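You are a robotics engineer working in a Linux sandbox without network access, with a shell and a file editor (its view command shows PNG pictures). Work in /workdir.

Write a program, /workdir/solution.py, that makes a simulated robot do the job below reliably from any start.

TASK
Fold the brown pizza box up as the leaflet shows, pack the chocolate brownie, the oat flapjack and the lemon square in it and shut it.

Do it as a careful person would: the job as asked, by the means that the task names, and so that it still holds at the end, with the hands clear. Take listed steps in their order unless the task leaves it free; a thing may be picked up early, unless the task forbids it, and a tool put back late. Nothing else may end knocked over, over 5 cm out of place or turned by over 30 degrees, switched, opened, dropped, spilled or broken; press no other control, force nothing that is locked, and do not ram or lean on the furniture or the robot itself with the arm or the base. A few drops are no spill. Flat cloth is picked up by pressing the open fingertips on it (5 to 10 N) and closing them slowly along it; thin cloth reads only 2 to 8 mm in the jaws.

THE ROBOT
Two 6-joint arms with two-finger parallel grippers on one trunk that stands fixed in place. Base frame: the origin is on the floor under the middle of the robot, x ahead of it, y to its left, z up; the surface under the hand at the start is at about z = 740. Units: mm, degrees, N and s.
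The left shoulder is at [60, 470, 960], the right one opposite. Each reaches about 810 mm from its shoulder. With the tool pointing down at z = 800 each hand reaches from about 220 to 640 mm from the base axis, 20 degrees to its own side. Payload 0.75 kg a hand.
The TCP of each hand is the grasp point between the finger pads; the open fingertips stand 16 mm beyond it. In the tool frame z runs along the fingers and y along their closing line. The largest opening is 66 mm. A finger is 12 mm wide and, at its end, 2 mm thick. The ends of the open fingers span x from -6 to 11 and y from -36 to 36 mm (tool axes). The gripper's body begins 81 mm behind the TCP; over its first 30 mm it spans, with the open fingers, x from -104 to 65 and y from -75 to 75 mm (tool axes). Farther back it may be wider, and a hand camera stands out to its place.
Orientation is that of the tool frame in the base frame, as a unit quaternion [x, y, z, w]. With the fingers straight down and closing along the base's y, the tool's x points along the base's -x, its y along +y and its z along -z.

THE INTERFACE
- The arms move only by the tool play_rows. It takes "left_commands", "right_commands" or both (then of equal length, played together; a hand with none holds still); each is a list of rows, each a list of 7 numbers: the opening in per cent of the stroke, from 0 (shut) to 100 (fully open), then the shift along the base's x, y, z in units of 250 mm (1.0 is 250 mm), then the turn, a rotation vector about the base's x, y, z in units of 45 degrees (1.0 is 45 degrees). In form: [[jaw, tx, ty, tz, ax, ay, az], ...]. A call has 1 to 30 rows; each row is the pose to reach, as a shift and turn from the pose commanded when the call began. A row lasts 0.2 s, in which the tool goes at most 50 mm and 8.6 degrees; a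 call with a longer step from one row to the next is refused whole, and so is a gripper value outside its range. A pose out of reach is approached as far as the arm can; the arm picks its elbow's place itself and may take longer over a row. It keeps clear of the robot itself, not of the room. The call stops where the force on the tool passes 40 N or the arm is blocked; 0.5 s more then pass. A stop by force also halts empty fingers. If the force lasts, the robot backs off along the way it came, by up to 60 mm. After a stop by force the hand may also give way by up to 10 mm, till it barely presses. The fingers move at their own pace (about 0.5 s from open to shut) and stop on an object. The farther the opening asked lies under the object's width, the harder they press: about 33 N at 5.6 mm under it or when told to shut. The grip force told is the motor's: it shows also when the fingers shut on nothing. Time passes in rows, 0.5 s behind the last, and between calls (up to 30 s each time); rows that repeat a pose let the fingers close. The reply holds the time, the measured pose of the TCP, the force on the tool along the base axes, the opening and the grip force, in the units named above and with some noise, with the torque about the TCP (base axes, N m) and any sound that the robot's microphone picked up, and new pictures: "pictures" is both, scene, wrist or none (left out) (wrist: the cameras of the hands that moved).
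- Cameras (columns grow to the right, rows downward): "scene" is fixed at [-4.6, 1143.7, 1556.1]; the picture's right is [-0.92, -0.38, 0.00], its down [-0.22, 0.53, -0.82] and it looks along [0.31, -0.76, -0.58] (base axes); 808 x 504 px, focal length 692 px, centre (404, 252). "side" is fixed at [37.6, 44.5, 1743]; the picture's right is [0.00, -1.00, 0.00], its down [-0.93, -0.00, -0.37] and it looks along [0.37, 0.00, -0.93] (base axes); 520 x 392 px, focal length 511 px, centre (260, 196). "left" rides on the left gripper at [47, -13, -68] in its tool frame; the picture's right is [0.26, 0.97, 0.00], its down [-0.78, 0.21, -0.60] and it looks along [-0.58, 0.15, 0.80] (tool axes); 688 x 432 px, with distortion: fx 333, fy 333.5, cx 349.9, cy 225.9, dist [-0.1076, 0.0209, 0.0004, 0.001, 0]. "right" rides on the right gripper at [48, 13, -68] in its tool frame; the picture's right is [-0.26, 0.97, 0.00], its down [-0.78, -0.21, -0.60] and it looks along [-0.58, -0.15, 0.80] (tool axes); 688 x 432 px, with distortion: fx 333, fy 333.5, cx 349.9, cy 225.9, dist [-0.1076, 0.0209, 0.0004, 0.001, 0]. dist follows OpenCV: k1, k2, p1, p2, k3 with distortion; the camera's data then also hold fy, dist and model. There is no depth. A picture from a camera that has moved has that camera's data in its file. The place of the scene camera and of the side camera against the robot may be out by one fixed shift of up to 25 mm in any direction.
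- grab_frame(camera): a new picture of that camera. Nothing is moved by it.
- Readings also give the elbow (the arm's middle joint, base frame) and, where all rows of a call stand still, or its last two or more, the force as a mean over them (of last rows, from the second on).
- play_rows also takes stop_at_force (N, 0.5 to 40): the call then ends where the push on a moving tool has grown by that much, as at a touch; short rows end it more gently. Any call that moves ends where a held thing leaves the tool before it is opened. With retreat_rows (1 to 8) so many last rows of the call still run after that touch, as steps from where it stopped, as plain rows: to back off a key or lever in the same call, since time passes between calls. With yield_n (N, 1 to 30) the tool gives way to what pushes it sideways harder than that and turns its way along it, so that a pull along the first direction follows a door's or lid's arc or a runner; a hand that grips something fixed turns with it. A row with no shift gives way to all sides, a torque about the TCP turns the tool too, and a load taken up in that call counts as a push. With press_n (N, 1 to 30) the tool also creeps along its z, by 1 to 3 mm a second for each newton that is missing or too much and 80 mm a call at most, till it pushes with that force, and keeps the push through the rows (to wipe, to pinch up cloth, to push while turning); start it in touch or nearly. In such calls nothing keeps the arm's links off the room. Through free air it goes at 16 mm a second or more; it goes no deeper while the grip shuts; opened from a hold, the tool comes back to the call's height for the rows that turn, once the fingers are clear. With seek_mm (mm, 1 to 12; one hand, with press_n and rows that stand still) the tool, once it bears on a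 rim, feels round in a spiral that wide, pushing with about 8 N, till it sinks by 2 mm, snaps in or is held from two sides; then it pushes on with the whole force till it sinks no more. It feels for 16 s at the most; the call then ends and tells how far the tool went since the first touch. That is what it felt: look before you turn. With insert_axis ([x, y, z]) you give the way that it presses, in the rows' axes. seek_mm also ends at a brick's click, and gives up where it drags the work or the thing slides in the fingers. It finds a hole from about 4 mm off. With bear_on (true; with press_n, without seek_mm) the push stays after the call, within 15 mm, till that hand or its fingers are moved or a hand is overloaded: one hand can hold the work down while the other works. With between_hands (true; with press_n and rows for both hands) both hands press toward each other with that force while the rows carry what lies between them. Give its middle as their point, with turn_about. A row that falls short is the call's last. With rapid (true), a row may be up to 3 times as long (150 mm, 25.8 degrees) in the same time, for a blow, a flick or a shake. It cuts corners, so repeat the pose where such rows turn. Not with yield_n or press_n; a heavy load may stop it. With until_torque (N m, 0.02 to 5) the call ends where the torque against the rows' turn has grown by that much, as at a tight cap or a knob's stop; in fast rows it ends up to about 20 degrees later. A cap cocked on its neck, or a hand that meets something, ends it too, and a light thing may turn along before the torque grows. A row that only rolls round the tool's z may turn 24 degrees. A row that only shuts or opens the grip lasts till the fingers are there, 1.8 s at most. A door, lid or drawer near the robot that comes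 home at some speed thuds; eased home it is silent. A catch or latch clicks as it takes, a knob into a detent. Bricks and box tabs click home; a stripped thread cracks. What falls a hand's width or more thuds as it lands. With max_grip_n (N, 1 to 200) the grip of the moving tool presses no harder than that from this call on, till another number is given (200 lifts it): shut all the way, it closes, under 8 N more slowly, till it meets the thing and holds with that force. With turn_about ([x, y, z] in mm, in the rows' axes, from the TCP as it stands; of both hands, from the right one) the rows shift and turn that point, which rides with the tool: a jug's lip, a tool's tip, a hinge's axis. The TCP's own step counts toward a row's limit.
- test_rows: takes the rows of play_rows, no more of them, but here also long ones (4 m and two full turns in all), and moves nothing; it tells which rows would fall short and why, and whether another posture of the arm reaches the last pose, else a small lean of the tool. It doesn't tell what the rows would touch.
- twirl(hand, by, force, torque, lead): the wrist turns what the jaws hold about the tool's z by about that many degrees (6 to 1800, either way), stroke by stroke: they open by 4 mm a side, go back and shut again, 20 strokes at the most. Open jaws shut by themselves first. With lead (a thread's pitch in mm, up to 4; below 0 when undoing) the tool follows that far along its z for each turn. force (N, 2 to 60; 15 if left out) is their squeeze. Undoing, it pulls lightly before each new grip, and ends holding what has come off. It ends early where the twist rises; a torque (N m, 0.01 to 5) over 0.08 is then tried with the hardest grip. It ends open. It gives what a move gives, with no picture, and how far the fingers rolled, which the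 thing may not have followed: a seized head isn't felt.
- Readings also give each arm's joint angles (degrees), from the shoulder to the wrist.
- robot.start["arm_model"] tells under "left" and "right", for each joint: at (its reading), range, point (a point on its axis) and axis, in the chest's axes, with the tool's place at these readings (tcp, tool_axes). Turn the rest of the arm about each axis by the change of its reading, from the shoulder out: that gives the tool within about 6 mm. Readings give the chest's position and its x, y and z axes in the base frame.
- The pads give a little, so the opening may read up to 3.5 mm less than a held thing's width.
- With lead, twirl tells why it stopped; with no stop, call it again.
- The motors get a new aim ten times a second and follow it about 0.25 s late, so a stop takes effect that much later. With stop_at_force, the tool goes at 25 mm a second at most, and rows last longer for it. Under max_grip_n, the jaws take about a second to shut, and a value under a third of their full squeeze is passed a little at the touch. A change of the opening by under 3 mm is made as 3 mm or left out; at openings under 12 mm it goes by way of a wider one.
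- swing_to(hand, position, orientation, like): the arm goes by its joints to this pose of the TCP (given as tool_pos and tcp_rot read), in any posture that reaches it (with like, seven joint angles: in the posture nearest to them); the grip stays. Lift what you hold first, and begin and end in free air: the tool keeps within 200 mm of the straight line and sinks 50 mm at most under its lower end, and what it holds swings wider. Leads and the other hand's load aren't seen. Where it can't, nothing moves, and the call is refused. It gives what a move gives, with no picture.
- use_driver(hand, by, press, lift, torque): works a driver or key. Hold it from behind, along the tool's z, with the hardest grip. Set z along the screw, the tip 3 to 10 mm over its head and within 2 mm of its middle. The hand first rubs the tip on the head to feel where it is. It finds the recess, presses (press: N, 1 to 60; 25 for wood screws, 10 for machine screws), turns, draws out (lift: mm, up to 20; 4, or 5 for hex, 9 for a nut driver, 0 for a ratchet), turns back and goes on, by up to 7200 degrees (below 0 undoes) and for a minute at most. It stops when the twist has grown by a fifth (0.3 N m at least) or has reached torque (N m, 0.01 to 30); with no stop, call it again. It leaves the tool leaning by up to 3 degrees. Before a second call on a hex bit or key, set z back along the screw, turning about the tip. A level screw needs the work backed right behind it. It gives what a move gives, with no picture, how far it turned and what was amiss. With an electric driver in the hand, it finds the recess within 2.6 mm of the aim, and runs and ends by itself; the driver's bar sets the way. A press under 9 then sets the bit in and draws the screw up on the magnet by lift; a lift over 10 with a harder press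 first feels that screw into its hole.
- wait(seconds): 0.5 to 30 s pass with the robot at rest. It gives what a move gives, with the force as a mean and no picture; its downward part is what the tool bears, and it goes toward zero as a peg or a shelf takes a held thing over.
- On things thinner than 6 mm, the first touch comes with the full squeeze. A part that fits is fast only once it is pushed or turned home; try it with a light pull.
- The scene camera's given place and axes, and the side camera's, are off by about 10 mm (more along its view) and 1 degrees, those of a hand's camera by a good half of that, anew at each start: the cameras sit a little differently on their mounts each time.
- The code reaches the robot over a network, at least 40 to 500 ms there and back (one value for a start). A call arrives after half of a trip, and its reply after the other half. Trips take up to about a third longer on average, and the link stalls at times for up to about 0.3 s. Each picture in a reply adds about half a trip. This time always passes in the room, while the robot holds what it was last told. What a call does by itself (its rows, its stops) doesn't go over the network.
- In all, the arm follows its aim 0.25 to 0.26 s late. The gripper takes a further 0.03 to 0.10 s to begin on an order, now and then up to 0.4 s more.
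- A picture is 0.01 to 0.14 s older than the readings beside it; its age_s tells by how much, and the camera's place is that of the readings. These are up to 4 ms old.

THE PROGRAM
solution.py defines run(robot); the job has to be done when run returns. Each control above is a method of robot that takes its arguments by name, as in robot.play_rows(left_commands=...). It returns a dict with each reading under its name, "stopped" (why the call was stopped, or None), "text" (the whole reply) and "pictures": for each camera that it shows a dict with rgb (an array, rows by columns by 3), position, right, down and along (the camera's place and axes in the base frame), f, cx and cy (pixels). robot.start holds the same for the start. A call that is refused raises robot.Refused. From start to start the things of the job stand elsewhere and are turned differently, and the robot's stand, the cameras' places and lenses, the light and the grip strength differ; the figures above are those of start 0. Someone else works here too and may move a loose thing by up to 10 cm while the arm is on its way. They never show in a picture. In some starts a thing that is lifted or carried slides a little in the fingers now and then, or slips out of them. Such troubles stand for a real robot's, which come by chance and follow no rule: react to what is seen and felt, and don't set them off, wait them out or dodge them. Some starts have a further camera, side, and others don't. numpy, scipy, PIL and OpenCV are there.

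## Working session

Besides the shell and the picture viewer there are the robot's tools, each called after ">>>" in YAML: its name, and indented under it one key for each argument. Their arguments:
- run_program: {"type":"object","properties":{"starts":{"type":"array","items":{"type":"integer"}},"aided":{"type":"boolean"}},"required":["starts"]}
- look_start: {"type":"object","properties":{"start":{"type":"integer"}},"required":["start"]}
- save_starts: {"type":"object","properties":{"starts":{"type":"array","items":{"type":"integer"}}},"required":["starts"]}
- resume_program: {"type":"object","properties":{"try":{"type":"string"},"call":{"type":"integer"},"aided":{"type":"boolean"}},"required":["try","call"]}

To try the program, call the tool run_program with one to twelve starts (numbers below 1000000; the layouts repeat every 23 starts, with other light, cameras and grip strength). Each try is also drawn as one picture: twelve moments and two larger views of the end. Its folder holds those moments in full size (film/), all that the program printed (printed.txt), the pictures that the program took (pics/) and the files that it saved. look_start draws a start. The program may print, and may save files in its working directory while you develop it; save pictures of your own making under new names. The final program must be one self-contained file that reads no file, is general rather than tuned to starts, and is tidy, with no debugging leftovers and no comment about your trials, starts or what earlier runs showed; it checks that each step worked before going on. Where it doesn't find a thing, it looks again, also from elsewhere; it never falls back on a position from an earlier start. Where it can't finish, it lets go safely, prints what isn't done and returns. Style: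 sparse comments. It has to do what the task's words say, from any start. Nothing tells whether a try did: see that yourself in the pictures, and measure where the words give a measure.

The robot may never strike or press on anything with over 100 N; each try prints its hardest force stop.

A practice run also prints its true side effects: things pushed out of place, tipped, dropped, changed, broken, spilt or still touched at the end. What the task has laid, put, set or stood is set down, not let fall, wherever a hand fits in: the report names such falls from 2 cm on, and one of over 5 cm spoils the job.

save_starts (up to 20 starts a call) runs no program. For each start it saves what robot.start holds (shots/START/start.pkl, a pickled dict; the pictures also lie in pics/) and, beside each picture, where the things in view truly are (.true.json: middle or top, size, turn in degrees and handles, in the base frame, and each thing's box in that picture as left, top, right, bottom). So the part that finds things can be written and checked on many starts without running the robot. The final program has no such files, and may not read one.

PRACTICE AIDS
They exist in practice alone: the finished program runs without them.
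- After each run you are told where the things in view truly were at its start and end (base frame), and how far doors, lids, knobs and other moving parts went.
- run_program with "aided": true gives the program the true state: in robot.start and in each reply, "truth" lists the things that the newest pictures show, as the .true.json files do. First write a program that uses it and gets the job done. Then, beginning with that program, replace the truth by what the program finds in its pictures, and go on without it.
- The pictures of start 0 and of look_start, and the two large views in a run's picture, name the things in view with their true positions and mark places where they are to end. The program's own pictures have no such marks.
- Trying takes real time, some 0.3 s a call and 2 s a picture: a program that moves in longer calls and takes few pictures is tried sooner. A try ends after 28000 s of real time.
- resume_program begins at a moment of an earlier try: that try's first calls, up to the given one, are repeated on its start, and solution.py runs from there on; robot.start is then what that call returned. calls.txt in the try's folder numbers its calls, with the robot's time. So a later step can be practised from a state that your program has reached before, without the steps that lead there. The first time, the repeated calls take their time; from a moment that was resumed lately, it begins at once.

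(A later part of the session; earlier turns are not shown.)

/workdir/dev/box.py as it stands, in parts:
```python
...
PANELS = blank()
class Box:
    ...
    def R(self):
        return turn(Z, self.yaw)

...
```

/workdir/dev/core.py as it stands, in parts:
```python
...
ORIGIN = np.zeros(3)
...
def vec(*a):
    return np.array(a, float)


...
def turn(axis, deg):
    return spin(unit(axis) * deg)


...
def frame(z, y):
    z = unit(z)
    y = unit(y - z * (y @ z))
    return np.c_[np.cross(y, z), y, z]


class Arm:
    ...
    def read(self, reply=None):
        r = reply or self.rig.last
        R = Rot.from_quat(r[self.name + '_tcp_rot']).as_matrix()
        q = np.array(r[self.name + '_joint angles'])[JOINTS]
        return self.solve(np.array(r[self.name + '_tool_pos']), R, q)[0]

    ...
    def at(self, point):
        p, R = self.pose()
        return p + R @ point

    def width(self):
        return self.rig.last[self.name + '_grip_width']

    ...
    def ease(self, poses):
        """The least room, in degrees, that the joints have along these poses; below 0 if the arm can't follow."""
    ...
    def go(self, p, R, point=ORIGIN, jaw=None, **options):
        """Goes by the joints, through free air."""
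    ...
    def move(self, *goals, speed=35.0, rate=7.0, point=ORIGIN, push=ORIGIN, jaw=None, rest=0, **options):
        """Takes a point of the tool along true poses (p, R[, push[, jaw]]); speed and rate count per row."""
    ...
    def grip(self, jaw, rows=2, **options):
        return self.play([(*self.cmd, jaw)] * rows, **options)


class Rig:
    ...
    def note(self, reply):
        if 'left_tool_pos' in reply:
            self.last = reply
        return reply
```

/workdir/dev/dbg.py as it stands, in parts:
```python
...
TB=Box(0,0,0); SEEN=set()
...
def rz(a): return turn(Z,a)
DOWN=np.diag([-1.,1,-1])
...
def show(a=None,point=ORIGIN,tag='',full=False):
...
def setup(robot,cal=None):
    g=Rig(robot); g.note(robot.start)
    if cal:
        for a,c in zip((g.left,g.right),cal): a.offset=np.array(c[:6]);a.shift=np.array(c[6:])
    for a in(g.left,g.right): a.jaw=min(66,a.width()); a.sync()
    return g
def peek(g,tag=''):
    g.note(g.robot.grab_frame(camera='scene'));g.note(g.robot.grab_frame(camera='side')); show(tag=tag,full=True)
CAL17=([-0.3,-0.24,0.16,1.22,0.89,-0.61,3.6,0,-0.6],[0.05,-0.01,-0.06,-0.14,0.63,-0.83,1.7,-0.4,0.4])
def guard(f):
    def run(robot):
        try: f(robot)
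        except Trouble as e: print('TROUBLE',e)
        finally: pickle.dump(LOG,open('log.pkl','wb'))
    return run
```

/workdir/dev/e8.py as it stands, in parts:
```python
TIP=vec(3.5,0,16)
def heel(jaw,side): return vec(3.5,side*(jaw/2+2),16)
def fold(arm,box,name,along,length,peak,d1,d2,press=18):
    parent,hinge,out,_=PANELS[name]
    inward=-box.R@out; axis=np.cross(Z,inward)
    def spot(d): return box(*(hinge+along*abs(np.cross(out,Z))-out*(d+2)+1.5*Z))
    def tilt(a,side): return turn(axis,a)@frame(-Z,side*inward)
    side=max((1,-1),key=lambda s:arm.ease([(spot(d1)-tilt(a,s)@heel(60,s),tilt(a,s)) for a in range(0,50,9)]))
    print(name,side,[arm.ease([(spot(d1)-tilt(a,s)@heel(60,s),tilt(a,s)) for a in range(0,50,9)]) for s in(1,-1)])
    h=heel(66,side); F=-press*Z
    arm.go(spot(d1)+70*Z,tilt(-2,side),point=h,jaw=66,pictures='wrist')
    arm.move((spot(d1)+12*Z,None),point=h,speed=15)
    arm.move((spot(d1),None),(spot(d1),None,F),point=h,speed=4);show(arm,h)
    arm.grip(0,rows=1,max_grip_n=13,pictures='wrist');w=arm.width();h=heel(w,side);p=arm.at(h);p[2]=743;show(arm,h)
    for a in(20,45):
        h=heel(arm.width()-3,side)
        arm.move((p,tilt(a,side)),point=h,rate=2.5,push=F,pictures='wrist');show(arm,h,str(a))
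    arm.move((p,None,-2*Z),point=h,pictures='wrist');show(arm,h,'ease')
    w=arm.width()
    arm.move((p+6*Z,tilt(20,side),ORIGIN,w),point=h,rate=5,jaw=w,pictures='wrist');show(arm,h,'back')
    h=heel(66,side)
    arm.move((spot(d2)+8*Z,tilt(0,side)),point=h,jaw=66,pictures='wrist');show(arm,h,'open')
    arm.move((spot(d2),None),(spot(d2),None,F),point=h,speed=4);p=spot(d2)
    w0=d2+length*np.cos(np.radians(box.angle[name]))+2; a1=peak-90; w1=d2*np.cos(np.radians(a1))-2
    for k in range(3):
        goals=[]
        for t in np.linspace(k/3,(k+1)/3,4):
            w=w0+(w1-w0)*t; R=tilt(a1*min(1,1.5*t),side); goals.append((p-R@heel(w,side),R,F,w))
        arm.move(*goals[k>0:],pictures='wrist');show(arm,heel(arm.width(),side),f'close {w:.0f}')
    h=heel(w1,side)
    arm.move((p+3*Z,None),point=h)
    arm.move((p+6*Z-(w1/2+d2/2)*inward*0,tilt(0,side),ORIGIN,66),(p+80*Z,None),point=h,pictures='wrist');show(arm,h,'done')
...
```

```bash
cd /workdir/dev
python3 - <<'E'
s=open('e8.py').read()
a=s.index("    def spot(d)"); b=s.index("    h=heel(66,side); F=")
s=s[:a]+'''    def spot(d): return box(*(hinge+along*abs(np.cross(out,Z))-out*(d+2)+1.5*Z))
    def tilt(a,side): return turn(axis,a)@turn(inward,lean)@frame(-Z,side*inward)
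    best=[]
    for along in alongs:
        for lean in(0,-10,10):
            for s in(1,-1):
                best.append((min(30,arm.ease([(spot(d1)-tilt(a,s)@heel(60,s),tilt(a,s)) for a in range(0,50,5)]))-abs(lean)/2,along,lean,s))
    sc,along,lean,side=max(best); print(name,sc,along,lean,side)
'''+s[b:]
s=s.replace("def fold(arm,box,name,along,","def fold(arm,box,name,alongs,")
s=s[:s.index("@guard")]+'''@guard
def run(robot):
    g=setup(robot,CAL17); L,R=g.left,g.right
    p=TB(0,60,3); R0=TB.R@DOWN
    L.go(p+60*Z,R0,point=TIP,jaw=66); L.move((p+10*Z,None),point=TIP,speed=15); L.move((p,None),(p,None,-6*Z),point=TIP,speed=4,pictures='wrist');show(L,TIP)
    p=p+vec(-60,120,0); L.move((p,None),point=TIP,speed=10,push=-6*Z,pictures='wrist');show(L,TIP)
    for a in(20,-10):
        L.move((p,rz(a)@R0),point=TIP,rate=3,push=-6*Z,pictures='wrist');show(L,TIP,f'twist {a}')
    L.move((p,None),(p+80*Z,None),point=TIP,pictures='wrist');show(L,TIP)
    fold(L,TB,'left side',(0,40),48,112,12,20); peek(g)
    g.note(robot.wait(seconds=30)); peek(g)
    fold(L,TB,'left wing',(10,),39,128,20,20); peek(g)
    fold(L,TB,'flap',(0,),39,128,20,20); peek(g)
    fold(L,TB,'right wing',(10,),39,128,20,20); peek(g)
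'''
open('e8.py','w').write(s)
E
cat core.py box.py dbg.py e8.py > ../solution.py
```

```text
(no output)
```

>>> run_program:
  starts: [17]
  aided: true

```text
start 17: the program ran to its end; ended at 46 s after 21 calls; force stops 1, the hardest at 40 N; side effects: bake box is still touched; picture: runs/012_start17/film.png
truly, at the start (base frame, mm): brown pizza box middle [465.0, 60.0, 741.0], turned -6.0 degrees; chocolate brownie middle [407.0, -283.0, 758.0], turned -52.0 degrees; brown pizza box inside top [465.0, 62.0, 743.0], turned -6.0 degrees; oat flapjack middle [476.0, -241.0, 757.0], turned -62.0 degrees; lemon square middle [544.0, -199.0, 757.0], turned -55.0 degrees; brown pizza box left side middle [357.0, 70.0, 741.0], turned to 0.0 degrees (shut 90.0, open 0.0); white serving board middle [476.0, -241.0, 744.0], turned -58.0 degrees; brown pizza box inner wall middle [449.0, -107.0, 741.0], turned to 0.0 degrees (shut 90.0, open 0.0); brown pizza box left back ear middle [368.0, 183.0, 741.0], turned to 0.0 degrees (shut 90.0, open 0.0); brown pizza box wall top middle [451.0, -80.0, 741.0], turned to -0.0 degrees (shut 90.0, open 0.0); brown pizza box left front ear middle [346.0, -44.0, 741.0], turned to -0.0 degrees (shut 90.0, open 0.0); brown pizza box front wall middle [454.0, -53.0, 741.0], turned to -0.0 degrees (shut 90.0, open 0.0); brown pizza box back wall middle [476.0, 173.0, 741.0], turned to -0.0 degrees (shut 90.0, open 0.0); brown pizza box left lid wing middle [389.0, 293.0, 741.0], turned to 0.0 degrees (shut 90.0, open 0.0); brown pizza box right front ear middle [561.0, -65.0, 741.0], turned to -0.0 degrees (shut 90.0, open 0.0); brown pizza box lid middle [486.0, 280.0, 741.0], turned to 0.0 degrees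 (shut 90.0, open 0.0)
truly, at the end (base frame, mm): brown pizza box middle [420.0, 134.0, 741.0], turned -4.0 degrees; chocolate brownie middle [407.0, -283.0, 758.0], turned -52.0 degrees; brown pizza box inside top [420.0, 135.0, 743.0], turned -4.0 degrees; oat flapjack middle [476.0, -241.0, 757.0], turned -62.0 degrees; lemon square middle [544.0, -199.0, 757.0], turned -55.0 degrees; brown pizza box left side middle [313.0, 141.0, 748.0], turned to 16.4 degrees (shut 90.0, open 0.0); brown pizza box left back ear middle [321.0, 254.0, 748.0], turned to 0.0 degrees (shut 90.0, open 0.0); brown pizza box back wall middle [428.0, 247.0, 741.0], turned to 0.0 degrees (shut 90.0, open 0.0); brown pizza box left front ear middle [304.0, 27.0, 748.0], turned to 0.0 degrees (shut 90.0, open 0.0); brown pizza box left lid wing middle [338.0, 365.0, 742.0], turned to 0.0 degrees (shut 90.0, open 0.0); brown pizza box front wall middle [411.0, 21.0, 742.0], turned to 0.1 degrees (shut 90.0, open 0.0); brown pizza box lid middle [435.0, 354.0, 741.0], turned to -0.0 degrees (shut 90.0, open 0.0); brown pizza box right side middle [527.0, 126.0, 742.0], turned to 0.0 degrees (shut 90.0, open 0.0); brown pizza box wall top middle [409.0, -7.0, 742.0], turned to -0.0 degrees (shut 90.0, open 0.0); brown pizza box right back ear middle [535.0, 238.0, 742.0], turned to 0.0 degrees (shut 90.0, open 0.0); brown pizza box inner wall middle [407.0, -34.0, 742.0], turned to 0.0 degrees (shut 90.0, open 0.0)
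truly, parts that move: brown pizza box left side turns from 90 (shut) to 0 (open) degrees: 0 at the start, 0 to 28.7 on the way, 16.4 at the end; brown pizza box inner wall turns from 90 (shut) to 0 (open) degrees: 0 at the start, 0 to 0 on the way, 0 at the end; brown pizza box left back ear turns from 90 (shut) to 0 (open) degrees: 0 at the start, 0 to 0 on the way, 0 at the end; brown pizza box wall top turns from 90 (shut) to 0 (open) degrees: -0 at the start, -0 to -0 on the way, -0 at the end; brown pizza box left front ear turns from 90 (shut) to 0 (open) degrees: -0 at the start, -0 to -0 on the way, 0 at the end; brown pizza box front wall turns from 90 (shut) to 0 (open) degrees: -0 at the start, -0 to 0.1 on the way, 0.1 at the end; brown pizza box back wall turns from 90 (shut) to 0 (open) degrees: -0 at the start, -0 to -0 on the way, 0 at the end; brown pizza box left lid wing turns from 90 (shut) to 0 (open) degrees: 0 at the start, 0 to 0 on the way, 0 at the end
 l[ 2 62  3] F[ 4 -1 15] w65/0 box 465,60,-6
 l[-25 100   3] F[ 8 -6  0] w66/0 box 426,134,-5
twist 20 l[-16 106   3] F[ 1 -2 -1] w66/0 box 422,135,-4
twist -10 l[-11 105   3] F[-5  3  3] w66/0 box 416,136,-4
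 l[-12 104  79] F[ 0  1 -5] w66/0
left side 15.772716018485191 40 0 -1
 l[-70  40   3] F[-1  2 25] w66/0
 l[-70  40   3] F[-1  3 22] w59/11 box 415,136,-4
20 l[-70  41   3] F[-9  7 25] w57/12 LS=28
45 l[-68  40  -7] F[-6  1 10] w25/0 box 413,137,-4 LS=16
ease l[-71  42  -8] F[-4  3 -3] w1/0 box 412,138,-4
back l[-67  39   8] F[ 7 -6 -5] w1/0
open l[-63  39  10] F[ 6 -5 -4] w66/0 box 413,138,-4 LS=14
close 51 l[-64  42   3] F[-17  12  34] w62/13 box 415,136,-4 LS=29
TROUBLE the left hand was stopped: stopped in row 3 (left hand): the force on the tool passed its limit at 40 N (the readings are from after the stop); the commanded pose is now the measured one
```

```bash
cd /workdir; cat $(ls -d runs/* | tail -1)/printed.txt | head -32
```

```text
 l[ 2 62  3] F[ 4 -1 15] w65/0 box 465,60,-6
 l[-25 100   3] F[ 8 -6  0] w66/0 box 426,134,-5
twist 20 l[-16 106   3] F[ 1 -2 -1] w66/0 box 422,135,-4
twist -10 l[-11 105   3] F[-5  3  3] w66/0 box 416,136,-4
 l[-12 104  79] F[ 0  1 -5] w66/0
left side 15.772716018485191 40 0 -1
 l[-70  40   3] F[-1  2 25] w66/0
 l[-70  40   3] F[-1  3 22] w59/11 box 415,136,-4
20 l[-70  41   3] F[-9  7 25] w57/12 LS=28
45 l[-68  40  -7] F[-6  1 10] w25/0 box 413,137,-4 LS=16
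ease l[-71  42  -8] F[-4  3 -3] w1/0 box 412,138,-4
back l[-67  39   8] F[ 7 -6 -5] w1/0
open l[-63  39  10] F[ 6 -5 -4] w66/0 box 413,138,-4 LS=14
close 51 l[-64  42   3] F[-17  12  34] w62/13 box 415,136,-4 LS=29
TROUBLE the left hand was stopped: stopped in row 3 (left hand): the force on the tool passed its limit at 40 N (the readings are from after the stop); the commanded pose is now the measured one
```

```bash
cd /workdir/dev
cat > e9.py <<'E'
TIP=vec(3.5,0,16)
def heel(jaw,side): return vec(3.5,side*(jaw/2+2),16)
def fold(arm,box,name,alongs,length,peaks,press=15):
    parent,hinge,out,_=PANELS[name]
    def spot(d): return box(*(hinge+along*abs(np.cross(out,Z))-out*(d+2)+1.5*Z))
    def tilt(a,side):
        inward=-box.R@out
        return turn(np.cross(Z,inward),a)@turn(inward,lean)@frame(-Z,side*inward)
    best=[]
    for along in alongs:
        for lean in(0,-10,10):
            for s in(1,-1):
                best.append((min(30,arm.ease([(spot(12)-tilt(a,s)@heel(60,s),tilt(a,s)) for a in range(0,45,5)]))-abs(lean)/2,along,lean,s))
    sc,along,lean,side=max(best); print(name,sc,along,lean,side)
    h=heel(66,side); F=-press*Z
    arm.go(spot(12)+70*Z,tilt(-2,side),point=h,jaw=66,pictures='wrist')
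    for k in range(6):
        a=box.angle[name]
        if a>50: break
        d=min(22,59-length*np.cos(np.radians(a))); h=heel(66,side)
        arm.move((spot(d)+10*Z,tilt(-2,side)),point=h,speed=15)
        arm.move((spot(d),None),(spot(d),None,F),point=h,speed=5)
        arm.grip(0,rows=1,max_grip_n=13);w=arm.width();h=heel(w,side);p=arm.at(h);p[2]=743;show(arm,h)
        a=27+3*k
        arm.move((p,tilt(a,side)),point=heel(w-4-2*k,side),rate=5,push=F,pictures='wrist');show(arm,heel(arm.width(),side),str(a))
        w=arm.width();h=heel(66,side);p=arm.at(heel(w,side));p[2]=743
        arm.move(*[(p-tilt(a,side)@heel(j,side),None,F*(1-t),j) for t in(.3,.6,1) for j in[w+(66-w)*t]],jaw=w)
        arm.move((p+10*Z,tilt(0,side)),point=h,pictures='wrist');show(arm,h,'open')
    # clamp
    for peak in peaks:
        arm.move((spot(0)+14*Z,tilt(0,side),ORIGIN,66),point=heel(20,side),speed=15,jaw=66) if peak==peaks[0] else None
        arm.grip(0,rows=1,max_grip_n=20,pictures='wrist');show(arm,TIP,'clamp')
        hp=arm.at(TIP);hp[2]=741.5; piv=vec(3.5,0,16+arm.at(TIP)[2]-741.5)
        arm.move((hp,tilt(peak-90,side)),point=piv,rate=4,push=-4*Z,pictures='wrist');show(arm,TIP,f'peak {peak} T{(box.R.T@arm.rig.last["left_wrist_torque"]).round(2).tolist()}')
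        arm.move((hp,tilt(peak-110,side)),point=piv,rate=4,pictures='wrist');show(arm,TIP,f'T{(box.R.T@arm.rig.last["left_wrist_torque"]).round(2).tolist()}')
        arm.grip(60,pictures='wrist');show(arm,TIP,'rest')
        arm.move((spot(0)+14*Z,tilt(0,side)),point=TIP,speed=15)
    arm.move((spot(0)+90*Z,None),point=TIP,pictures='wrist');show(arm,TIP,'done')
@guard
def run(robot):
    g=setup(robot,CAL17); L,R=g.left,g.right
    p=TB(0,60,3); R0=TB.R@DOWN; F=-14*Z
    L.go(p+60*Z,R0,point=TIP,jaw=66); L.move((p+10*Z,None),point=TIP,speed=15); L.move((p,None),(p,None,F),point=TIP,speed=4,pictures='wrist');show(L,TIP)
    p=p+vec(-70,150,0); L.move((p,None),point=TIP,speed=10,push=F,pictures='wrist');show(L,TIP)
    for a in(20,-10):
        L.move((p,rz(a)@R0),point=TIP,rate=3,push=F,pictures='wrist');show(L,TIP,f'twist {a}')
    L.move((p,None),(p+80*Z,None),point=TIP,pictures='wrist');show(L,TIP)
    fold(L,TB,'left side',(0,40),48,(90,100,112,125)); peek(g)
    g.note(robot.wait(seconds=30)); peek(g)
E
cat core.py box.py dbg.py e9.py > ../solution.py
```

```text
(no output)
```

>>> run_program:
  starts: [17]
  aided: true

```text
start 17: the program ran to its end; ended at 87 s after 37 calls; force stops 0; side effects: bake box left side is still touched; picture: runs/013_start17/film.png
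truly, at the start (base frame, mm): brown pizza box middle [465.0, 60.0, 741.0], turned -6.0 degrees; chocolate brownie middle [407.0, -283.0, 758.0], turned -52.0 degrees; brown pizza box inside top [465.0, 62.0, 743.0], turned -6.0 degrees; oat flapjack middle [476.0, -241.0, 757.0], turned -62.0 degrees; lemon square middle [544.0, -199.0, 757.0], turned -55.0 degrees; brown pizza box left side middle [357.0, 70.0, 741.0], turned to 0.0 degrees (shut 90.0, open 0.0); white serving board middle [476.0, -241.0, 744.0], turned -58.0 degrees; brown pizza box inner wall middle [449.0, -107.0, 741.0], turned to 0.0 degrees (shut 90.0, open 0.0); brown pizza box left back ear middle [368.0, 183.0, 741.0], turned to 0.0 degrees (shut 90.0, open 0.0); brown pizza box wall top middle [451.0, -80.0, 741.0], turned to -0.0 degrees (shut 90.0, open 0.0); brown pizza box left front ear middle [346.0, -44.0, 741.0], turned to -0.0 degrees (shut 90.0, open 0.0); brown pizza box front wall middle [454.0, -53.0, 741.0], turned to -0.0 degrees (shut 90.0, open 0.0); brown pizza box back wall middle [476.0, 173.0, 741.0], turned to -0.0 degrees (shut 90.0, open 0.0); brown pizza box left lid wing middle [389.0, 293.0, 741.0], turned to 0.0 degrees (shut 90.0, open 0.0); brown pizza box right front ear middle [561.0, -65.0, 741.0], turned to -0.0 degrees (shut 90.0, open 0.0); brown pizza box lid middle [486.0, 280.0, 741.0], turned to 0.0 degrees (shut 90.0, open 0.0)
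truly, at the end (base frame, mm): brown pizza box middle [412.0, 169.0, 741.0], turned -5.0 degrees; chocolate brownie middle [407.0, -283.0, 758.0], turned -52.0 degrees; brown pizza box inside top [413.0, 170.0, 743.0], turned -5.0 degrees; oat flapjack middle [476.0, -241.0, 757.0], turned -62.0 degrees; lemon square middle [544.0, -199.0, 757.0], turned -55.0 degrees; brown pizza box left side middle [328.0, 176.0, 766.0], turned to 88.6 degrees (shut 90.0, open 0.0); brown pizza box left back ear middle [339.0, 289.0, 765.0], turned to 0.0 degrees (shut 90.0, open 0.0); brown pizza box back wall middle [423.0, 281.0, 741.0], turned to 0.0 degrees (shut 90.0, open 0.0); brown pizza box left front ear middle [318.0, 62.0, 766.0], turned to 0.0 degrees (shut 90.0, open 0.0); brown pizza box left lid wing middle [335.0, 401.0, 742.0], turned to 0.0 degrees (shut 90.0, open 0.0); brown pizza box front wall middle [402.0, 56.0, 742.0], turned to 0.0 degrees (shut 90.0, open 0.0); brown pizza box lid middle [433.0, 389.0, 741.0], turned to -0.0 degrees (shut 90.0, open 0.0); brown pizza box right side middle [520.0, 159.0, 742.0], turned to 0.2 degrees (shut 90.0, open 0.0); brown pizza box right back ear middle [530.0, 271.0, 742.0], turned to 0.1 degrees (shut 90.0, open 0.0); brown pizza box wall top middle [399.0, 29.0, 742.0], turned to -0.0 degrees (shut 90.0, open 0.0); brown pizza box inner wall middle [397.0, 2.0, 742.0], turned to -0.0 degrees (shut 90.0, open 0.0)
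truly, parts that move: brown pizza box left side turns from 90 (shut) to 0 (open) degrees: 0 at the start, 0 to 110.5 on the way, 88.6 at the end; brown pizza box inner wall turns from 90 (shut) to 0 (open) degrees: 0 at the start, 0 to 0 on the way, -0 at the end; brown pizza box left back ear turns from 90 (shut) to 0 (open) degrees: 0 at the start, 0 to 0 on the way, 0 at the end; brown pizza box wall top turns from 90 (shut) to 0 (open) degrees: -0 at the start, -0 to -0 on the way, -0 at the end; brown pizza box left front ear turns from 90 (shut) to 0 (open) degrees: -0 at the start, -0 to -0 on the way, 0 at the end; brown pizza box front wall turns from 90 (shut) to 0 (open) degrees: -0 at the start, -0 to 0.3 on the way, 0 at the end; brown pizza box back wall turns from 90 (shut) to 0 (open) degrees: -0 at the start, -0 to -0 on the way, 0 at the end; brown pizza box left lid wing turns from 90 (shut) to 0 (open) degrees: 0 at the start, 0 to 0 on the way, 0 at the end
 l[ 2 62  3] F[ 6 -3 21] w66/0 box 465,60,-6
 l[-17  96   3] F[ 8 -7  6] w65/0 box 408,167,-5
twist 20 l[-27  94   3] F[-1 -4 11] w66/0 box 414,169,-5
twist -10 l[-17  97   3] F[0 0 9] w66/0 box 411,172,-5
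 l[-20  98  80] F[ 0  0 -6] w66/0
left side 22.733186188786725 40 0 -1
 l[-71  41   3] F[ 0  2 18] w57/13 box 409,172,-5
27 l[-74  41   3] F[-9  5 21] w52/8 LS=35
open l[-77  40  12] F[ 6 -4 -5] w66/0 box 412,172,-5 LS=12
 l[-70  41   3] F[ 0  1 22] w57/14 box 410,172,-5
30 l[-74  41   3] F[-10   4  24] w50/8 box 411,172,-5 LS=52
open l[-77  41  11] F[ 6 -4 -5] w66/0 box 413,171,-5 LS=22
 l[-69  40   3] F[-1  3 20] w55/13 box 412,171,-5
33 l[-82  40   3] F[-10   4  19] w40/10 box 418,170,-5 LS=61
open l[-85  39  11] F[ 6 -5 -4] w66/0 box 420,170,-5 LS=30
 l[-81  40   3] F[ 4 -1 15] w11/7 box 417,170,-5 LS=71
36 l[-80  41   3] F[-14   7  26] w10/14 box 418,169,-5 LS=110
open l[-83  39  11] F[ 5 -5 -4] w66/0 box 418,168,-6 LS=57
clamp l[-84  42  18] F[-1  3  4] w2/20 box 412,169,-5 LS=89
peak 90 T[-0.29, -0.3, -0.06] l[-84  42  18] F[-5  3  4] w2/21
TROUBLE the left hand cannot reach [332. 218. 742.]
```

```bash
cd /workdir; cat $(ls -d runs/* | tail -1)/printed.txt | head -12
```

```text
 l[ 2 62  3] F[ 6 -3 21] w66/0 box 465,60,-6
 l[-17  96   3] F[ 8 -7  6] w65/0 box 408,167,-5
twist 20 l[-27  94   3] F[-1 -4 11] w66/0 box 414,169,-5
twist -10 l[-17  97   3] F[0 0 9] w66/0 box 411,172,-5
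 l[-20  98  80] F[ 0  0 -6] w66/0
left side 22.733186188786725 40 0 -1
 l[-71  41   3] F[ 0  2 18] w57/13 box 409,172,-5
27 l[-74  41   3] F[-9  5 21] w52/8 LS=35
open l[-77  40  12] F[ 6 -4 -5] w66/0 box 412,172,-5 LS=12
 l[-70  41   3] F[ 0  1 22] w57/14 box 410,172,-5
30 l[-74  41   3] F[-10   4  24] w50/8 box 411,172,-5 LS=52
open l[-77  41  11] F[ 6 -4 -5] w66/0 box 413,171,-5 LS=22
```

```bash
cd /workdir/dev
cat > e10.py <<'E'
TIP=vec(3.5,0,16)
def heel(jaw,side): return vec(3.5,side*(jaw/2+2),16)
def gap(d,L,th,ph):
    t,f=np.radians([th,ph])
    if th<=90+ph: return d*np.cos(f)-1.5*np.sin(f)+L*np.cos(t-f)+1.5*np.sin(t-f)
    return max(0,(1.5+d*np.sin(t)+1.5*np.cos(t))/np.sin(t-f))
def fold(arm,box,name,alongs,length,press=18):
    parent,hinge,out,_=PANELS[name]
    def spot(d): return box(*(hinge+along*abs(np.cross(out,Z))-out*(d+2)+1.5*Z))
    def tilt(a,side):
        inward=-box.R@out
        return turn(np.cross(Z,inward),a)@turn(inward,lean)@frame(-Z,side*inward)
    best=[]
    for along in alongs:
        for lean in(0,-10,10):
            for s in(1,-1):
                best.append((min(30,arm.ease([(spot(40)-tilt(a,s)@heel(40,s),tilt(a,s)) for a in range(0,45,5)]))-abs(lean)/2,along,lean,s))
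    sc,along,lean,side=max(best); print(name,sc,along,lean,side)
    h=heel(66,side); F=-press*Z
    def release(a):
        w=arm.width();p=arm.at(heel(w,side));p[2]=743
        arm.move(*[(p-tilt(a*(1-t),side)@heel(j,side),tilt(a*(1-t),side),F*min(1,2-2*t)*.5,j) for t in(.2,.4,.6,.8,1) for j in[w+(66-w)*t]],jaw=w)
        arm.move((p+10*Z,tilt(0,side)),point=heel(66,side),pictures='wrist');show(arm,heel(66,side),'open')
    def land(d):
        arm.move((spot(d)+10*Z,tilt(-2,side)),point=heel(66,side),speed=15)
        arm.move((spot(d),None),(spot(d),None,F),point=heel(66,side),speed=5)
    def stroke(d,path,each=True):
        p=spot(d); goals=[]
        for th,ph in path:
            w=min(66,gap(d,length,th,ph)); R=tilt(ph,side); goals.append((p-R@heel(w,side),R,F,w))
            if each: arm.move(goals[-1],speed=6,rate=5,pictures='wrist',max_grip_n=200);show(arm,heel(arm.width(),side),f'{th}/{ph} {w:.0f}')
        if not each: arm.move(*goals,speed=6,rate=5,pictures='wrist',max_grip_n=200);show(arm,heel(arm.width(),side),f'{th}/{ph} {w:.0f}')
    arm.go(spot(12)+70*Z,tilt(-2,side),point=h,jaw=66,pictures='wrist')
    for k in range(2):
        d=min(22,59-length*np.cos(np.radians(box.angle[name]))); land(d)
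        arm.grip(0,rows=1,max_grip_n=10);w=arm.width();h=heel(w,side);p=arm.at(h);p[2]=743
        a=27+8*k
        arm.move((p,tilt(a,side)),point=heel(w-3-2*k,side),rate=5,push=F,pictures='wrist');show(arm,heel(arm.width(),side),str(a))
        release(a)
    d=60-length*np.cos(np.radians(box.angle[name])); land(d)
    stroke(d,[(box.angle[name],0),(55,15),(80,25),(100,32),(125,38)]); release(38)
    land(d);stroke(d,[(box.angle[name],0),(80,25),(100,32),(125,38)],False); arm.rig.note(arm.rig.robot.wait(seconds=30)); release(38)
    d=min(length-3,61-length*np.cos(np.radians(box.angle[name]))); land(d)
    stroke(d,[(box.angle[name],0),(90,22),(110,35),(130,40),(150,40),(165,40),(180,40)]); release(40)
    arm.move((spot(30)+90*Z,None),point=TIP,pictures='wrist');show(arm,TIP,'done')
@guard
def run(robot):
    g=setup(robot,CAL17); L,R=g.left,g.right
    p=TB(0,60,3); R0=TB.R@DOWN; F=-14*Z
    L.go(p+60*Z,R0,point=TIP,jaw=66); L.move((p+10*Z,None),point=TIP,speed=15); L.move((p,None),(p,None,F),point=TIP,speed=4)
    p=p+vec(-100,220,0); L.move((p,None),point=TIP,speed=10,push=F)
    L.move((p,None),(p+80*Z,None),point=TIP,pictures='wrist');show(L,TIP)
    fold(L,TB,'left side',(0,40),48); peek(g)
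    g.note(robot.wait(seconds=30)); peek(g)
E
cat core.py box.py dbg.py e10.py > ../solution.py
```

```text
(no output)
```

>>> run_program:
  starts: [17]
  aided: true

```text
start 17: the program ran to its end; ended at 57 s after 26 calls; force stops 1, the hardest at 40 N; side effects: none; picture: runs/014_start17/film.png
truly, at the start (base frame, mm): brown pizza box middle [465.0, 60.0, 741.0], turned -6.0 degrees; chocolate brownie middle [407.0, -283.0, 758.0], turned -52.0 degrees; brown pizza box inside top [465.0, 62.0, 743.0], turned -6.0 degrees; oat flapjack middle [476.0, -241.0, 757.0], turned -62.0 degrees; lemon square middle [544.0, -199.0, 757.0], turned -55.0 degrees; brown pizza box left side middle [357.0, 70.0, 741.0], turned to 0.0 degrees (shut 90.0, open 0.0); white serving board middle [476.0, -241.0, 744.0], turned -58.0 degrees; brown pizza box inner wall middle [449.0, -107.0, 741.0], turned to 0.0 degrees (shut 90.0, open 0.0); brown pizza box left back ear middle [368.0, 183.0, 741.0], turned to 0.0 degrees (shut 90.0, open 0.0); brown pizza box wall top middle [451.0, -80.0, 741.0], turned to -0.0 degrees (shut 90.0, open 0.0); brown pizza box left front ear middle [346.0, -44.0, 741.0], turned to -0.0 degrees (shut 90.0, open 0.0); brown pizza box front wall middle [454.0, -53.0, 741.0], turned to -0.0 degrees (shut 90.0, open 0.0); brown pizza box back wall middle [476.0, 173.0, 741.0], turned to -0.0 degrees (shut 90.0, open 0.0); brown pizza box left lid wing middle [389.0, 293.0, 741.0], turned to 0.0 degrees (shut 90.0, open 0.0); brown pizza box right front ear middle [561.0, -65.0, 741.0], turned to -0.0 degrees (shut 90.0, open 0.0); brown pizza box lid middle [486.0, 280.0, 741.0], turned to 0.0 degrees (shut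 90.0, open 0.0)
truly, at the end (base frame, mm): brown pizza box middle [391.0, 234.0, 742.0], turned -7.0 degrees; chocolate brownie middle [407.0, -283.0, 758.0], turned -52.0 degrees; brown pizza box inside top [391.0, 236.0, 743.0], turned -7.0 degrees; oat flapjack middle [476.0, -241.0, 757.0], turned -62.0 degrees; lemon square middle [544.0, -199.0, 757.0], turned -55.0 degrees; brown pizza box left side middle [286.0, 246.0, 753.0], turned to 27.2 degrees (shut 90.0, open 0.0); brown pizza box left back ear middle [299.0, 358.0, 752.0], turned to 0.0 degrees (shut 90.0, open 0.0); brown pizza box back wall middle [404.0, 347.0, 742.0], turned to 0.1 degrees (shut 90.0, open 0.0); brown pizza box left front ear middle [273.0, 132.0, 752.0], turned to 0.0 degrees (shut 90.0, open 0.0); brown pizza box left lid wing middle [319.0, 468.0, 742.0], turned to 0.0 degrees (shut 90.0, open 0.0); brown pizza box front wall middle [378.0, 122.0, 742.0], turned to 0.4 degrees (shut 90.0, open 0.0); brown pizza box lid middle [416.0, 454.0, 742.0], turned to -0.1 degrees (shut 90.0, open 0.0); brown pizza box right side middle [498.0, 222.0, 742.0], turned to 0.2 degrees (shut 90.0, open 0.0); brown pizza box wall top middle [375.0, 94.0, 742.0], turned to -0.0 degrees (shut 90.0, open 0.0); brown pizza box right back ear middle [511.0, 334.0, 742.0], turned to 0.0 degrees (shut 90.0, open 0.0); brown pizza box inner wall middle [372.0, 68.0, 742.0], turned to -0.0 degrees (shut 90.0, open 0.0)
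truly, parts that move: brown pizza box left side turns from 90 (shut) to 0 (open) degrees: 0 at the start, 0 to 58 on the way, 27.2 at the end; brown pizza box inner wall turns from 90 (shut) to 0 (open) degrees: 0 at the start, 0 to 0 on the way, -0 at the end; brown pizza box left back ear turns from 90 (shut) to 0 (open) degrees: 0 at the start, 0 to 0 on the way, 0 at the end; brown pizza box wall top turns from 90 (shut) to 0 (open) degrees: -0 at the start, -0 to -0 on the way, -0 at the end; brown pizza box left front ear turns from 90 (shut) to 0 (open) degrees: -0 at the start, -0 to -0 on the way, 0 at the end; brown pizza box front wall turns from 90 (shut) to 0 (open) degrees: -0 at the start, -0 to 0.4 on the way, 0.4 at the end; brown pizza box back wall turns from 90 (shut) to 0 (open) degrees: -0 at the start, -0 to 0.1 on the way, 0.1 at the end; brown pizza box left lid wing turns from 90 (shut) to 0 (open) degrees: 0 at the start, 0 to 0 on the way, 0 at the end
 l[-21 103  80] F[-1  1 -6] w66/0 box 381,236,-6
left side 25.118900984844714 40 0 -1
27 l[-71  40   3] F[-5  2 23] w55/8 box 379,236,-6 LS=35
open l[-72  41  11] F[ 3 -2 -6] w66/0 box 380,236,-6 LS=13
35 l[-73  40   3] F[-8  2 25] w49/7 box 379,236,-6 LS=58
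open l[-76  42  11] F[ 3 -1 -6] w65/0 box 380,236,-6 LS=26
26.5/0 61 l[-66  38   3] F[-6  3 19] w60/0 box 380,236,-7
55/15 54 l[-66  38   3] F[-9  3 22] w55/6 LS=45
80/25 44 l[-75  39   2] F[-14   5  29] w46/7 box 384,235,-7 LS=54
TROUBLE the left hand was stopped: stopped in row 2 (left hand): the force on the tool passed its limit at 40 N (the readings are from after the stop); the commanded pose is now the measured one
```

```bash
cd /workdir; cat $(ls -d runs/* | tail -1)/printed.txt | head -8
```

```text
 l[-21 103  80] F[-1  1 -6] w66/0 box 381,236,-6
left side 25.118900984844714 40 0 -1
27 l[-71  40   3] F[-5  2 23] w55/8 box 379,236,-6 LS=35
open l[-72  41  11] F[ 3 -2 -6] w66/0 box 380,236,-6 LS=13
35 l[-73  40   3] F[-8  2 25] w49/7 box 379,236,-6 LS=58
open l[-76  42  11] F[ 3 -1 -6] w65/0 box 380,236,-6 LS=26
26.5/0 61 l[-66  38   3] F[-6  3 19] w60/0 box 380,236,-7
55/15 54 l[-66  38   3] F[-9  3 22] w55/6 LS=45
```

```bash
cd /workdir/dev
cat > e11.py <<'E'
TIP=vec(3.5,0,16)
def heel(jaw,side): return vec(3.5,side*(jaw/2+2),16)
def fold(arm,box,name,alongs,length,press=16):
    parent,hinge,out,_=PANELS[name]
    def spot(d): return box(*(hinge+along*abs(np.cross(out,Z))-out*(d+2)+1.5*Z))
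    def tilt(a,side):
        inward=-box.R@out
        return turn(np.cross(Z,inward),a)@turn(inward,lean)@frame(-Z,side*inward)
    best=[]
    for along in alongs:
        for lean in(0,-10,10):
            for s in(1,-1):
                best.append((min(30,arm.ease([(spot(30)-tilt(a,s)@heel(20,s),tilt(a,s)) for a in range(0,40,5)]))-abs(lean)/2,along,lean,s))
    sc,along,lean,side=max(best); print(name,sc,along,lean,side)
    h=heel(66,side); F=-press*Z
    def T(): return f' T{(box.R.T@arm.rig.last[arm.name+"_wrist_torque"]).round(2).tolist()}'
    def release(a):
        w=arm.width();p=arm.at(heel(w,side));p[2]=743
        arm.move(*[(p-tilt(a*(1-t),side)@heel(j,side),tilt(a*(1-t),side),F*min(1,2-2*t)*.5,j) for t in(.2,.4,.6,.8,1) for j in[w+(66-w)*t]],jaw=w)
        arm.move((p+10*Z,tilt(0,side)),point=heel(66,side),pictures='wrist');show(arm,heel(66,side),'open')
    def land(d):
        arm.move((spot(d)+10*Z,tilt(-2,side)),point=heel(66,side),speed=15)
        arm.move((spot(d),None),(spot(d),None,F),point=heel(66,side),speed=5)
    arm.go(spot(12)+70*Z,tilt(-2,side),point=h,jaw=66,pictures='wrist')
    for k in range(6):
        d=min(16,59-length*np.cos(np.radians(box.angle[name]))); land(d)
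        arm.grip(0,rows=1,max_grip_n=9 if k==0 else 15 if k==1 else 25);w=arm.width();h=heel(w,side);p=arm.at(h);p[2]=743
        if w<25: break
        a=28 if k==0 else 35
        arm.move((p,tilt(a,side)),point=heel(w-3-2*k,side),rate=5,push=F,pictures='wrist',max_grip_n=14 if k<2 else 25);show(arm,heel(arm.width(),side),f'{w} {a}')
        release(a)
    arm.move((arm.at(TIP)+3*Z,tilt(0,side)),point=TIP,max_grip_n=200,rest=2,pictures='wrist');show(arm,TIP,'clamp'+T())
    hp=arm.at(TIP);piv=vec(3.5,0,16+hp[2]-741.5);hp[2]=741.5
    arm.move((hp,tilt(35,side)),point=piv,rate=4,push=-4*Z,pictures='wrist');show(arm,TIP,'deep'+T())
    arm.move((hp,tilt(32,side)),point=piv,rate=4,push=-4*Z,pictures='wrist');show(arm,TIP,'deep'+T())
    arm.move((hp,tilt(0,side)),point=piv,rate=5,push=-2*Z)
    inward=-box.R@out; e=12; r=length-e
    arm.move((hp-12*inward+8*Z,None,ORIGIN,50),(hp-12*inward+(r-3)*Z,None),point=TIP,speed=8,jaw=3,pictures='wrist');show(arm,TIP,'rest')
    arm.move((hp-6*inward+(r-2)*Z,None),point=TIP);arm.grip(0,rows=1,pictures='wrist');show(arm,TIP,'shallow')
    hp=arm.at(TIP);r=hp[2]-741.5;hp[2]=741.5;e=length-r
    def pose(th,ph,V,H):
        t=np.radians(th);u=-np.cos(t)*inward+np.sin(t)*Z;n=-np.sin(t)*inward-np.cos(t)*Z;a=np.radians(th-90-ph);w=3*np.cos(a)+e*np.sin(a);R=tilt(ph,side)
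        return hp+r*u+1.5*n-R@vec(3.5,-side*w/2,16),R,-V*Z+H*inward
    for a in((90,0,10,2),(105,15,14,2),(125,35,16,1)):
        arm.move(pose(*a),speed=10,rate=5,pictures='wrist');show(arm,TIP,str(a))
    for a in((140,35,18,0),(155,35,19,0),(170,30,20,0),(155,35,15,0),(125,35,10,0)):
        arm.move(pose(*a),speed=10,rate=5,pictures='wrist',max_grip_n=8);show(arm,TIP,str(a))
    arm.move(pose(105,15,5,0),pose(90,0,0,0),speed=10,rate=5,pictures='wrist');show(arm,TIP)
    arm.move((hp+90*Z,None),point=TIP,jaw=40,speed=12,pictures='wrist');show(arm,TIP,'done')
@guard
def run(robot):
    g=setup(robot,CAL17); L,R=g.left,g.right
    p=TB(0,60,3); R0=TB.R@DOWN; F=-14*Z
    L.go(p+60*Z,R0,point=TIP,jaw=66); L.move((p+10*Z,None),point=TIP,speed=15); L.move((p,None),(p,None,F),point=TIP,speed=4)
    p=p+vec(-100,220,0); L.move((p,None),point=TIP,speed=10,push=F)
    L.move((p,None),(p+80*Z,None),point=TIP,pictures='wrist');show(L,TIP)
    fold(L,TB,'left side',(0,40),48); peek(g)
    fold(L,TB,'right side',(0,40,-40),48); peek(g)
E
cat core.py box.py dbg.py e11.py > ../solution.py
```

```text
(no output)
```

>>> run_program:
  starts: [17]
  aided: true

```text
start 17: the program ran to its end; ended at 53 s after 23 calls; force stops 1, the hardest at 40 N; side effects: bake box is still touched; picture: runs/015_start17/film.png
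truly, at the start (base frame, mm): brown pizza box middle [465.0, 60.0, 741.0], turned -6.0 degrees; chocolate brownie middle [407.0, -283.0, 758.0], turned -52.0 degrees; brown pizza box inside top [465.0, 62.0, 743.0], turned -6.0 degrees; oat flapjack middle [476.0, -241.0, 757.0], turned -62.0 degrees; lemon square middle [544.0, -199.0, 757.0], turned -55.0 degrees; brown pizza box left side middle [357.0, 70.0, 741.0], turned to 0.0 degrees (shut 90.0, open 0.0); white serving board middle [476.0, -241.0, 744.0], turned -58.0 degrees; brown pizza box inner wall middle [449.0, -107.0, 741.0], turned to 0.0 degrees (shut 90.0, open 0.0); brown pizza box left back ear middle [368.0, 183.0, 741.0], turned to 0.0 degrees (shut 90.0, open 0.0); brown pizza box wall top middle [451.0, -80.0, 741.0], turned to -0.0 degrees (shut 90.0, open 0.0); brown pizza box left front ear middle [346.0, -44.0, 741.0], turned to -0.0 degrees (shut 90.0, open 0.0); brown pizza box front wall middle [454.0, -53.0, 741.0], turned to -0.0 degrees (shut 90.0, open 0.0); brown pizza box back wall middle [476.0, 173.0, 741.0], turned to -0.0 degrees (shut 90.0, open 0.0); brown pizza box left lid wing middle [389.0, 293.0, 741.0], turned to 0.0 degrees (shut 90.0, open 0.0); brown pizza box right front ear middle [561.0, -65.0, 741.0], turned to -0.0 degrees (shut 90.0, open 0.0); brown pizza box lid middle [486.0, 280.0, 741.0], turned to 0.0 degrees (shut 90.0, open 0.0)
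truly, at the end (base frame, mm): brown pizza box middle [388.0, 226.0, 741.0], turned -6.0 degrees; chocolate brownie middle [407.0, -283.0, 758.0], turned -52.0 degrees; brown pizza box inside top [389.0, 228.0, 743.0], turned -6.0 degrees; oat flapjack middle [476.0, -241.0, 757.0], turned -62.0 degrees; lemon square middle [544.0, -199.0, 757.0], turned -55.0 degrees; brown pizza box left side middle [283.0, 238.0, 751.0], turned to 23.6 degrees (shut 90.0, open 0.0); brown pizza box left back ear middle [295.0, 350.0, 751.0], turned to 0.0 degrees (shut 90.0, open 0.0); brown pizza box back wall middle [400.0, 339.0, 742.0], turned to 0.0 degrees (shut 90.0, open 0.0); brown pizza box left front ear middle [271.0, 123.0, 751.0], turned to 0.0 degrees (shut 90.0, open 0.0); brown pizza box left lid wing middle [315.0, 460.0, 742.0], turned to 0.0 degrees (shut 90.0, open 0.0); brown pizza box front wall middle [376.0, 114.0, 742.0], turned to 0.2 degrees (shut 90.0, open 0.0); brown pizza box lid middle [412.0, 446.0, 742.0], turned to -0.0 degrees (shut 90.0, open 0.0); brown pizza box wall top middle [373.0, 87.0, 742.0], turned to -0.0 degrees (shut 90.0, open 0.0); brown pizza box right side middle [496.0, 215.0, 742.0], turned to 0.0 degrees (shut 90.0, open 0.0); brown pizza box right back ear middle [508.0, 327.0, 742.0], turned to 0.0 degrees (shut 90.0, open 0.0); brown pizza box inner wall middle [371.0, 60.0, 742.0], turned to -0.0 degrees (shut 90.0, open 0.0)
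truly, parts that move: brown pizza box left side turns from 90 (shut) to 0 (open) degrees: 0 at the start, 0 to 49.8 on the way, 23.6 at the end; brown pizza box inner wall turns from 90 (shut) to 0 (open) degrees: 0 at the start, 0 to 0 on the way, -0 at the end; brown pizza box left back ear turns from 90 (shut) to 0 (open) degrees: 0 at the start, 0 to 0 on the way, 0 at the end; brown pizza box wall top turns from 90 (shut) to 0 (open) degrees: -0 at the start, -0 to -0 on the way, -0 at the end; brown pizza box left front ear turns from 90 (shut) to 0 (open) degrees: -0 at the start, -0 to -0 on the way, 0 at the end; brown pizza box front wall turns from 90 (shut) to 0 (open) degrees: -0 at the start, -0 to 0.2 on the way, 0.2 at the end; brown pizza box back wall turns from 90 (shut) to 0 (open) degrees: -0 at the start, -0 to 0.2 on the way, 0 at the end; brown pizza box left lid wing turns from 90 (shut) to 0 (open) degrees: 0 at the start, 0 to 0 on the way, 0 at the end
 l[-27 111  80] F[-1  1 -6] w66/0 box 386,227,-6
left side 26.732609834914555 40 0 -1
58.4 28 l[-74  41   3] F[-7  3 23] w52/5 box 385,227,-6 LS=34
open l[-77  43  10] F[ 2 -1 -6] w64/0 box 386,227,-6 LS=12
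53.5 35 l[-82  40   3] F[-8  2 22] w44/5 box 387,227,-6 LS=50
open l[-83  40  12] F[ 5 -3 -6] w66/0 box 388,227,-6 LS=22
TROUBLE the left hand was stopped: stopped in row 1 (left hand): the force on the tool passed its limit at 40 N (the readings are from after the stop); the commanded pose is now the measured one
```

```bash
cd /workdir; cat $(ls -d runs/* | tail -1)/printed.txt | head -26
```

```text
 l[-27 111  80] F[-1  1 -6] w66/0 box 386,227,-6
left side 26.732609834914555 40 0 -1
58.4 28 l[-74  41   3] F[-7  3 23] w52/5 box 385,227,-6 LS=34
open l[-77  43  10] F[ 2 -1 -6] w64/0 box 386,227,-6 LS=12
53.5 35 l[-82  40   3] F[-8  2 22] w44/5 box 387,227,-6 LS=50
open l[-83  40  12] F[ 5 -3 -6] w66/0 box 388,227,-6 LS=22
TROUBLE the left hand was stopped: stopped in row 1 (left hand): the force on the tool passed its limit at 40 N (the readings are from after the stop); the commanded pose is now the measured one
```

```bash
cd /workdir/dev
python3 - <<'E'
s=open('e11.py').read()
a=s.index("        arm.grip(0,rows=1,max_grip_n=9"); b=s.index("    arm.move((arm.at(TIP)+3*Z")
s=s[:a]+'''        arm.grip(0,rows=1,max_grip_n=10 if box.angle[name]<31 else 16);w=arm.width();h=heel(w,side);p=arm.at(h);p[2]=743
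        if w<30: break
        a=28 if k==0 else 40
        arm.move((p,tilt(a,side)),point=heel(w-2-2*k,side),rate=2.5,push=F,pictures='wrist',max_grip_n=11);show(arm,heel(arm.width(),side),f'{w} {a}')
        release(a)
    show(arm,TIP,'slid')
'''+s[b:]
s=s.replace("press=16","press=18").replace("d=min(16,","d=min(18,").replace("range(0,40,5)","range(0,45,5)")
open('e11.py','w').write(s)
E
cat core.py box.py dbg.py e11.py > ../solution.py
```

```text
(no output)
```

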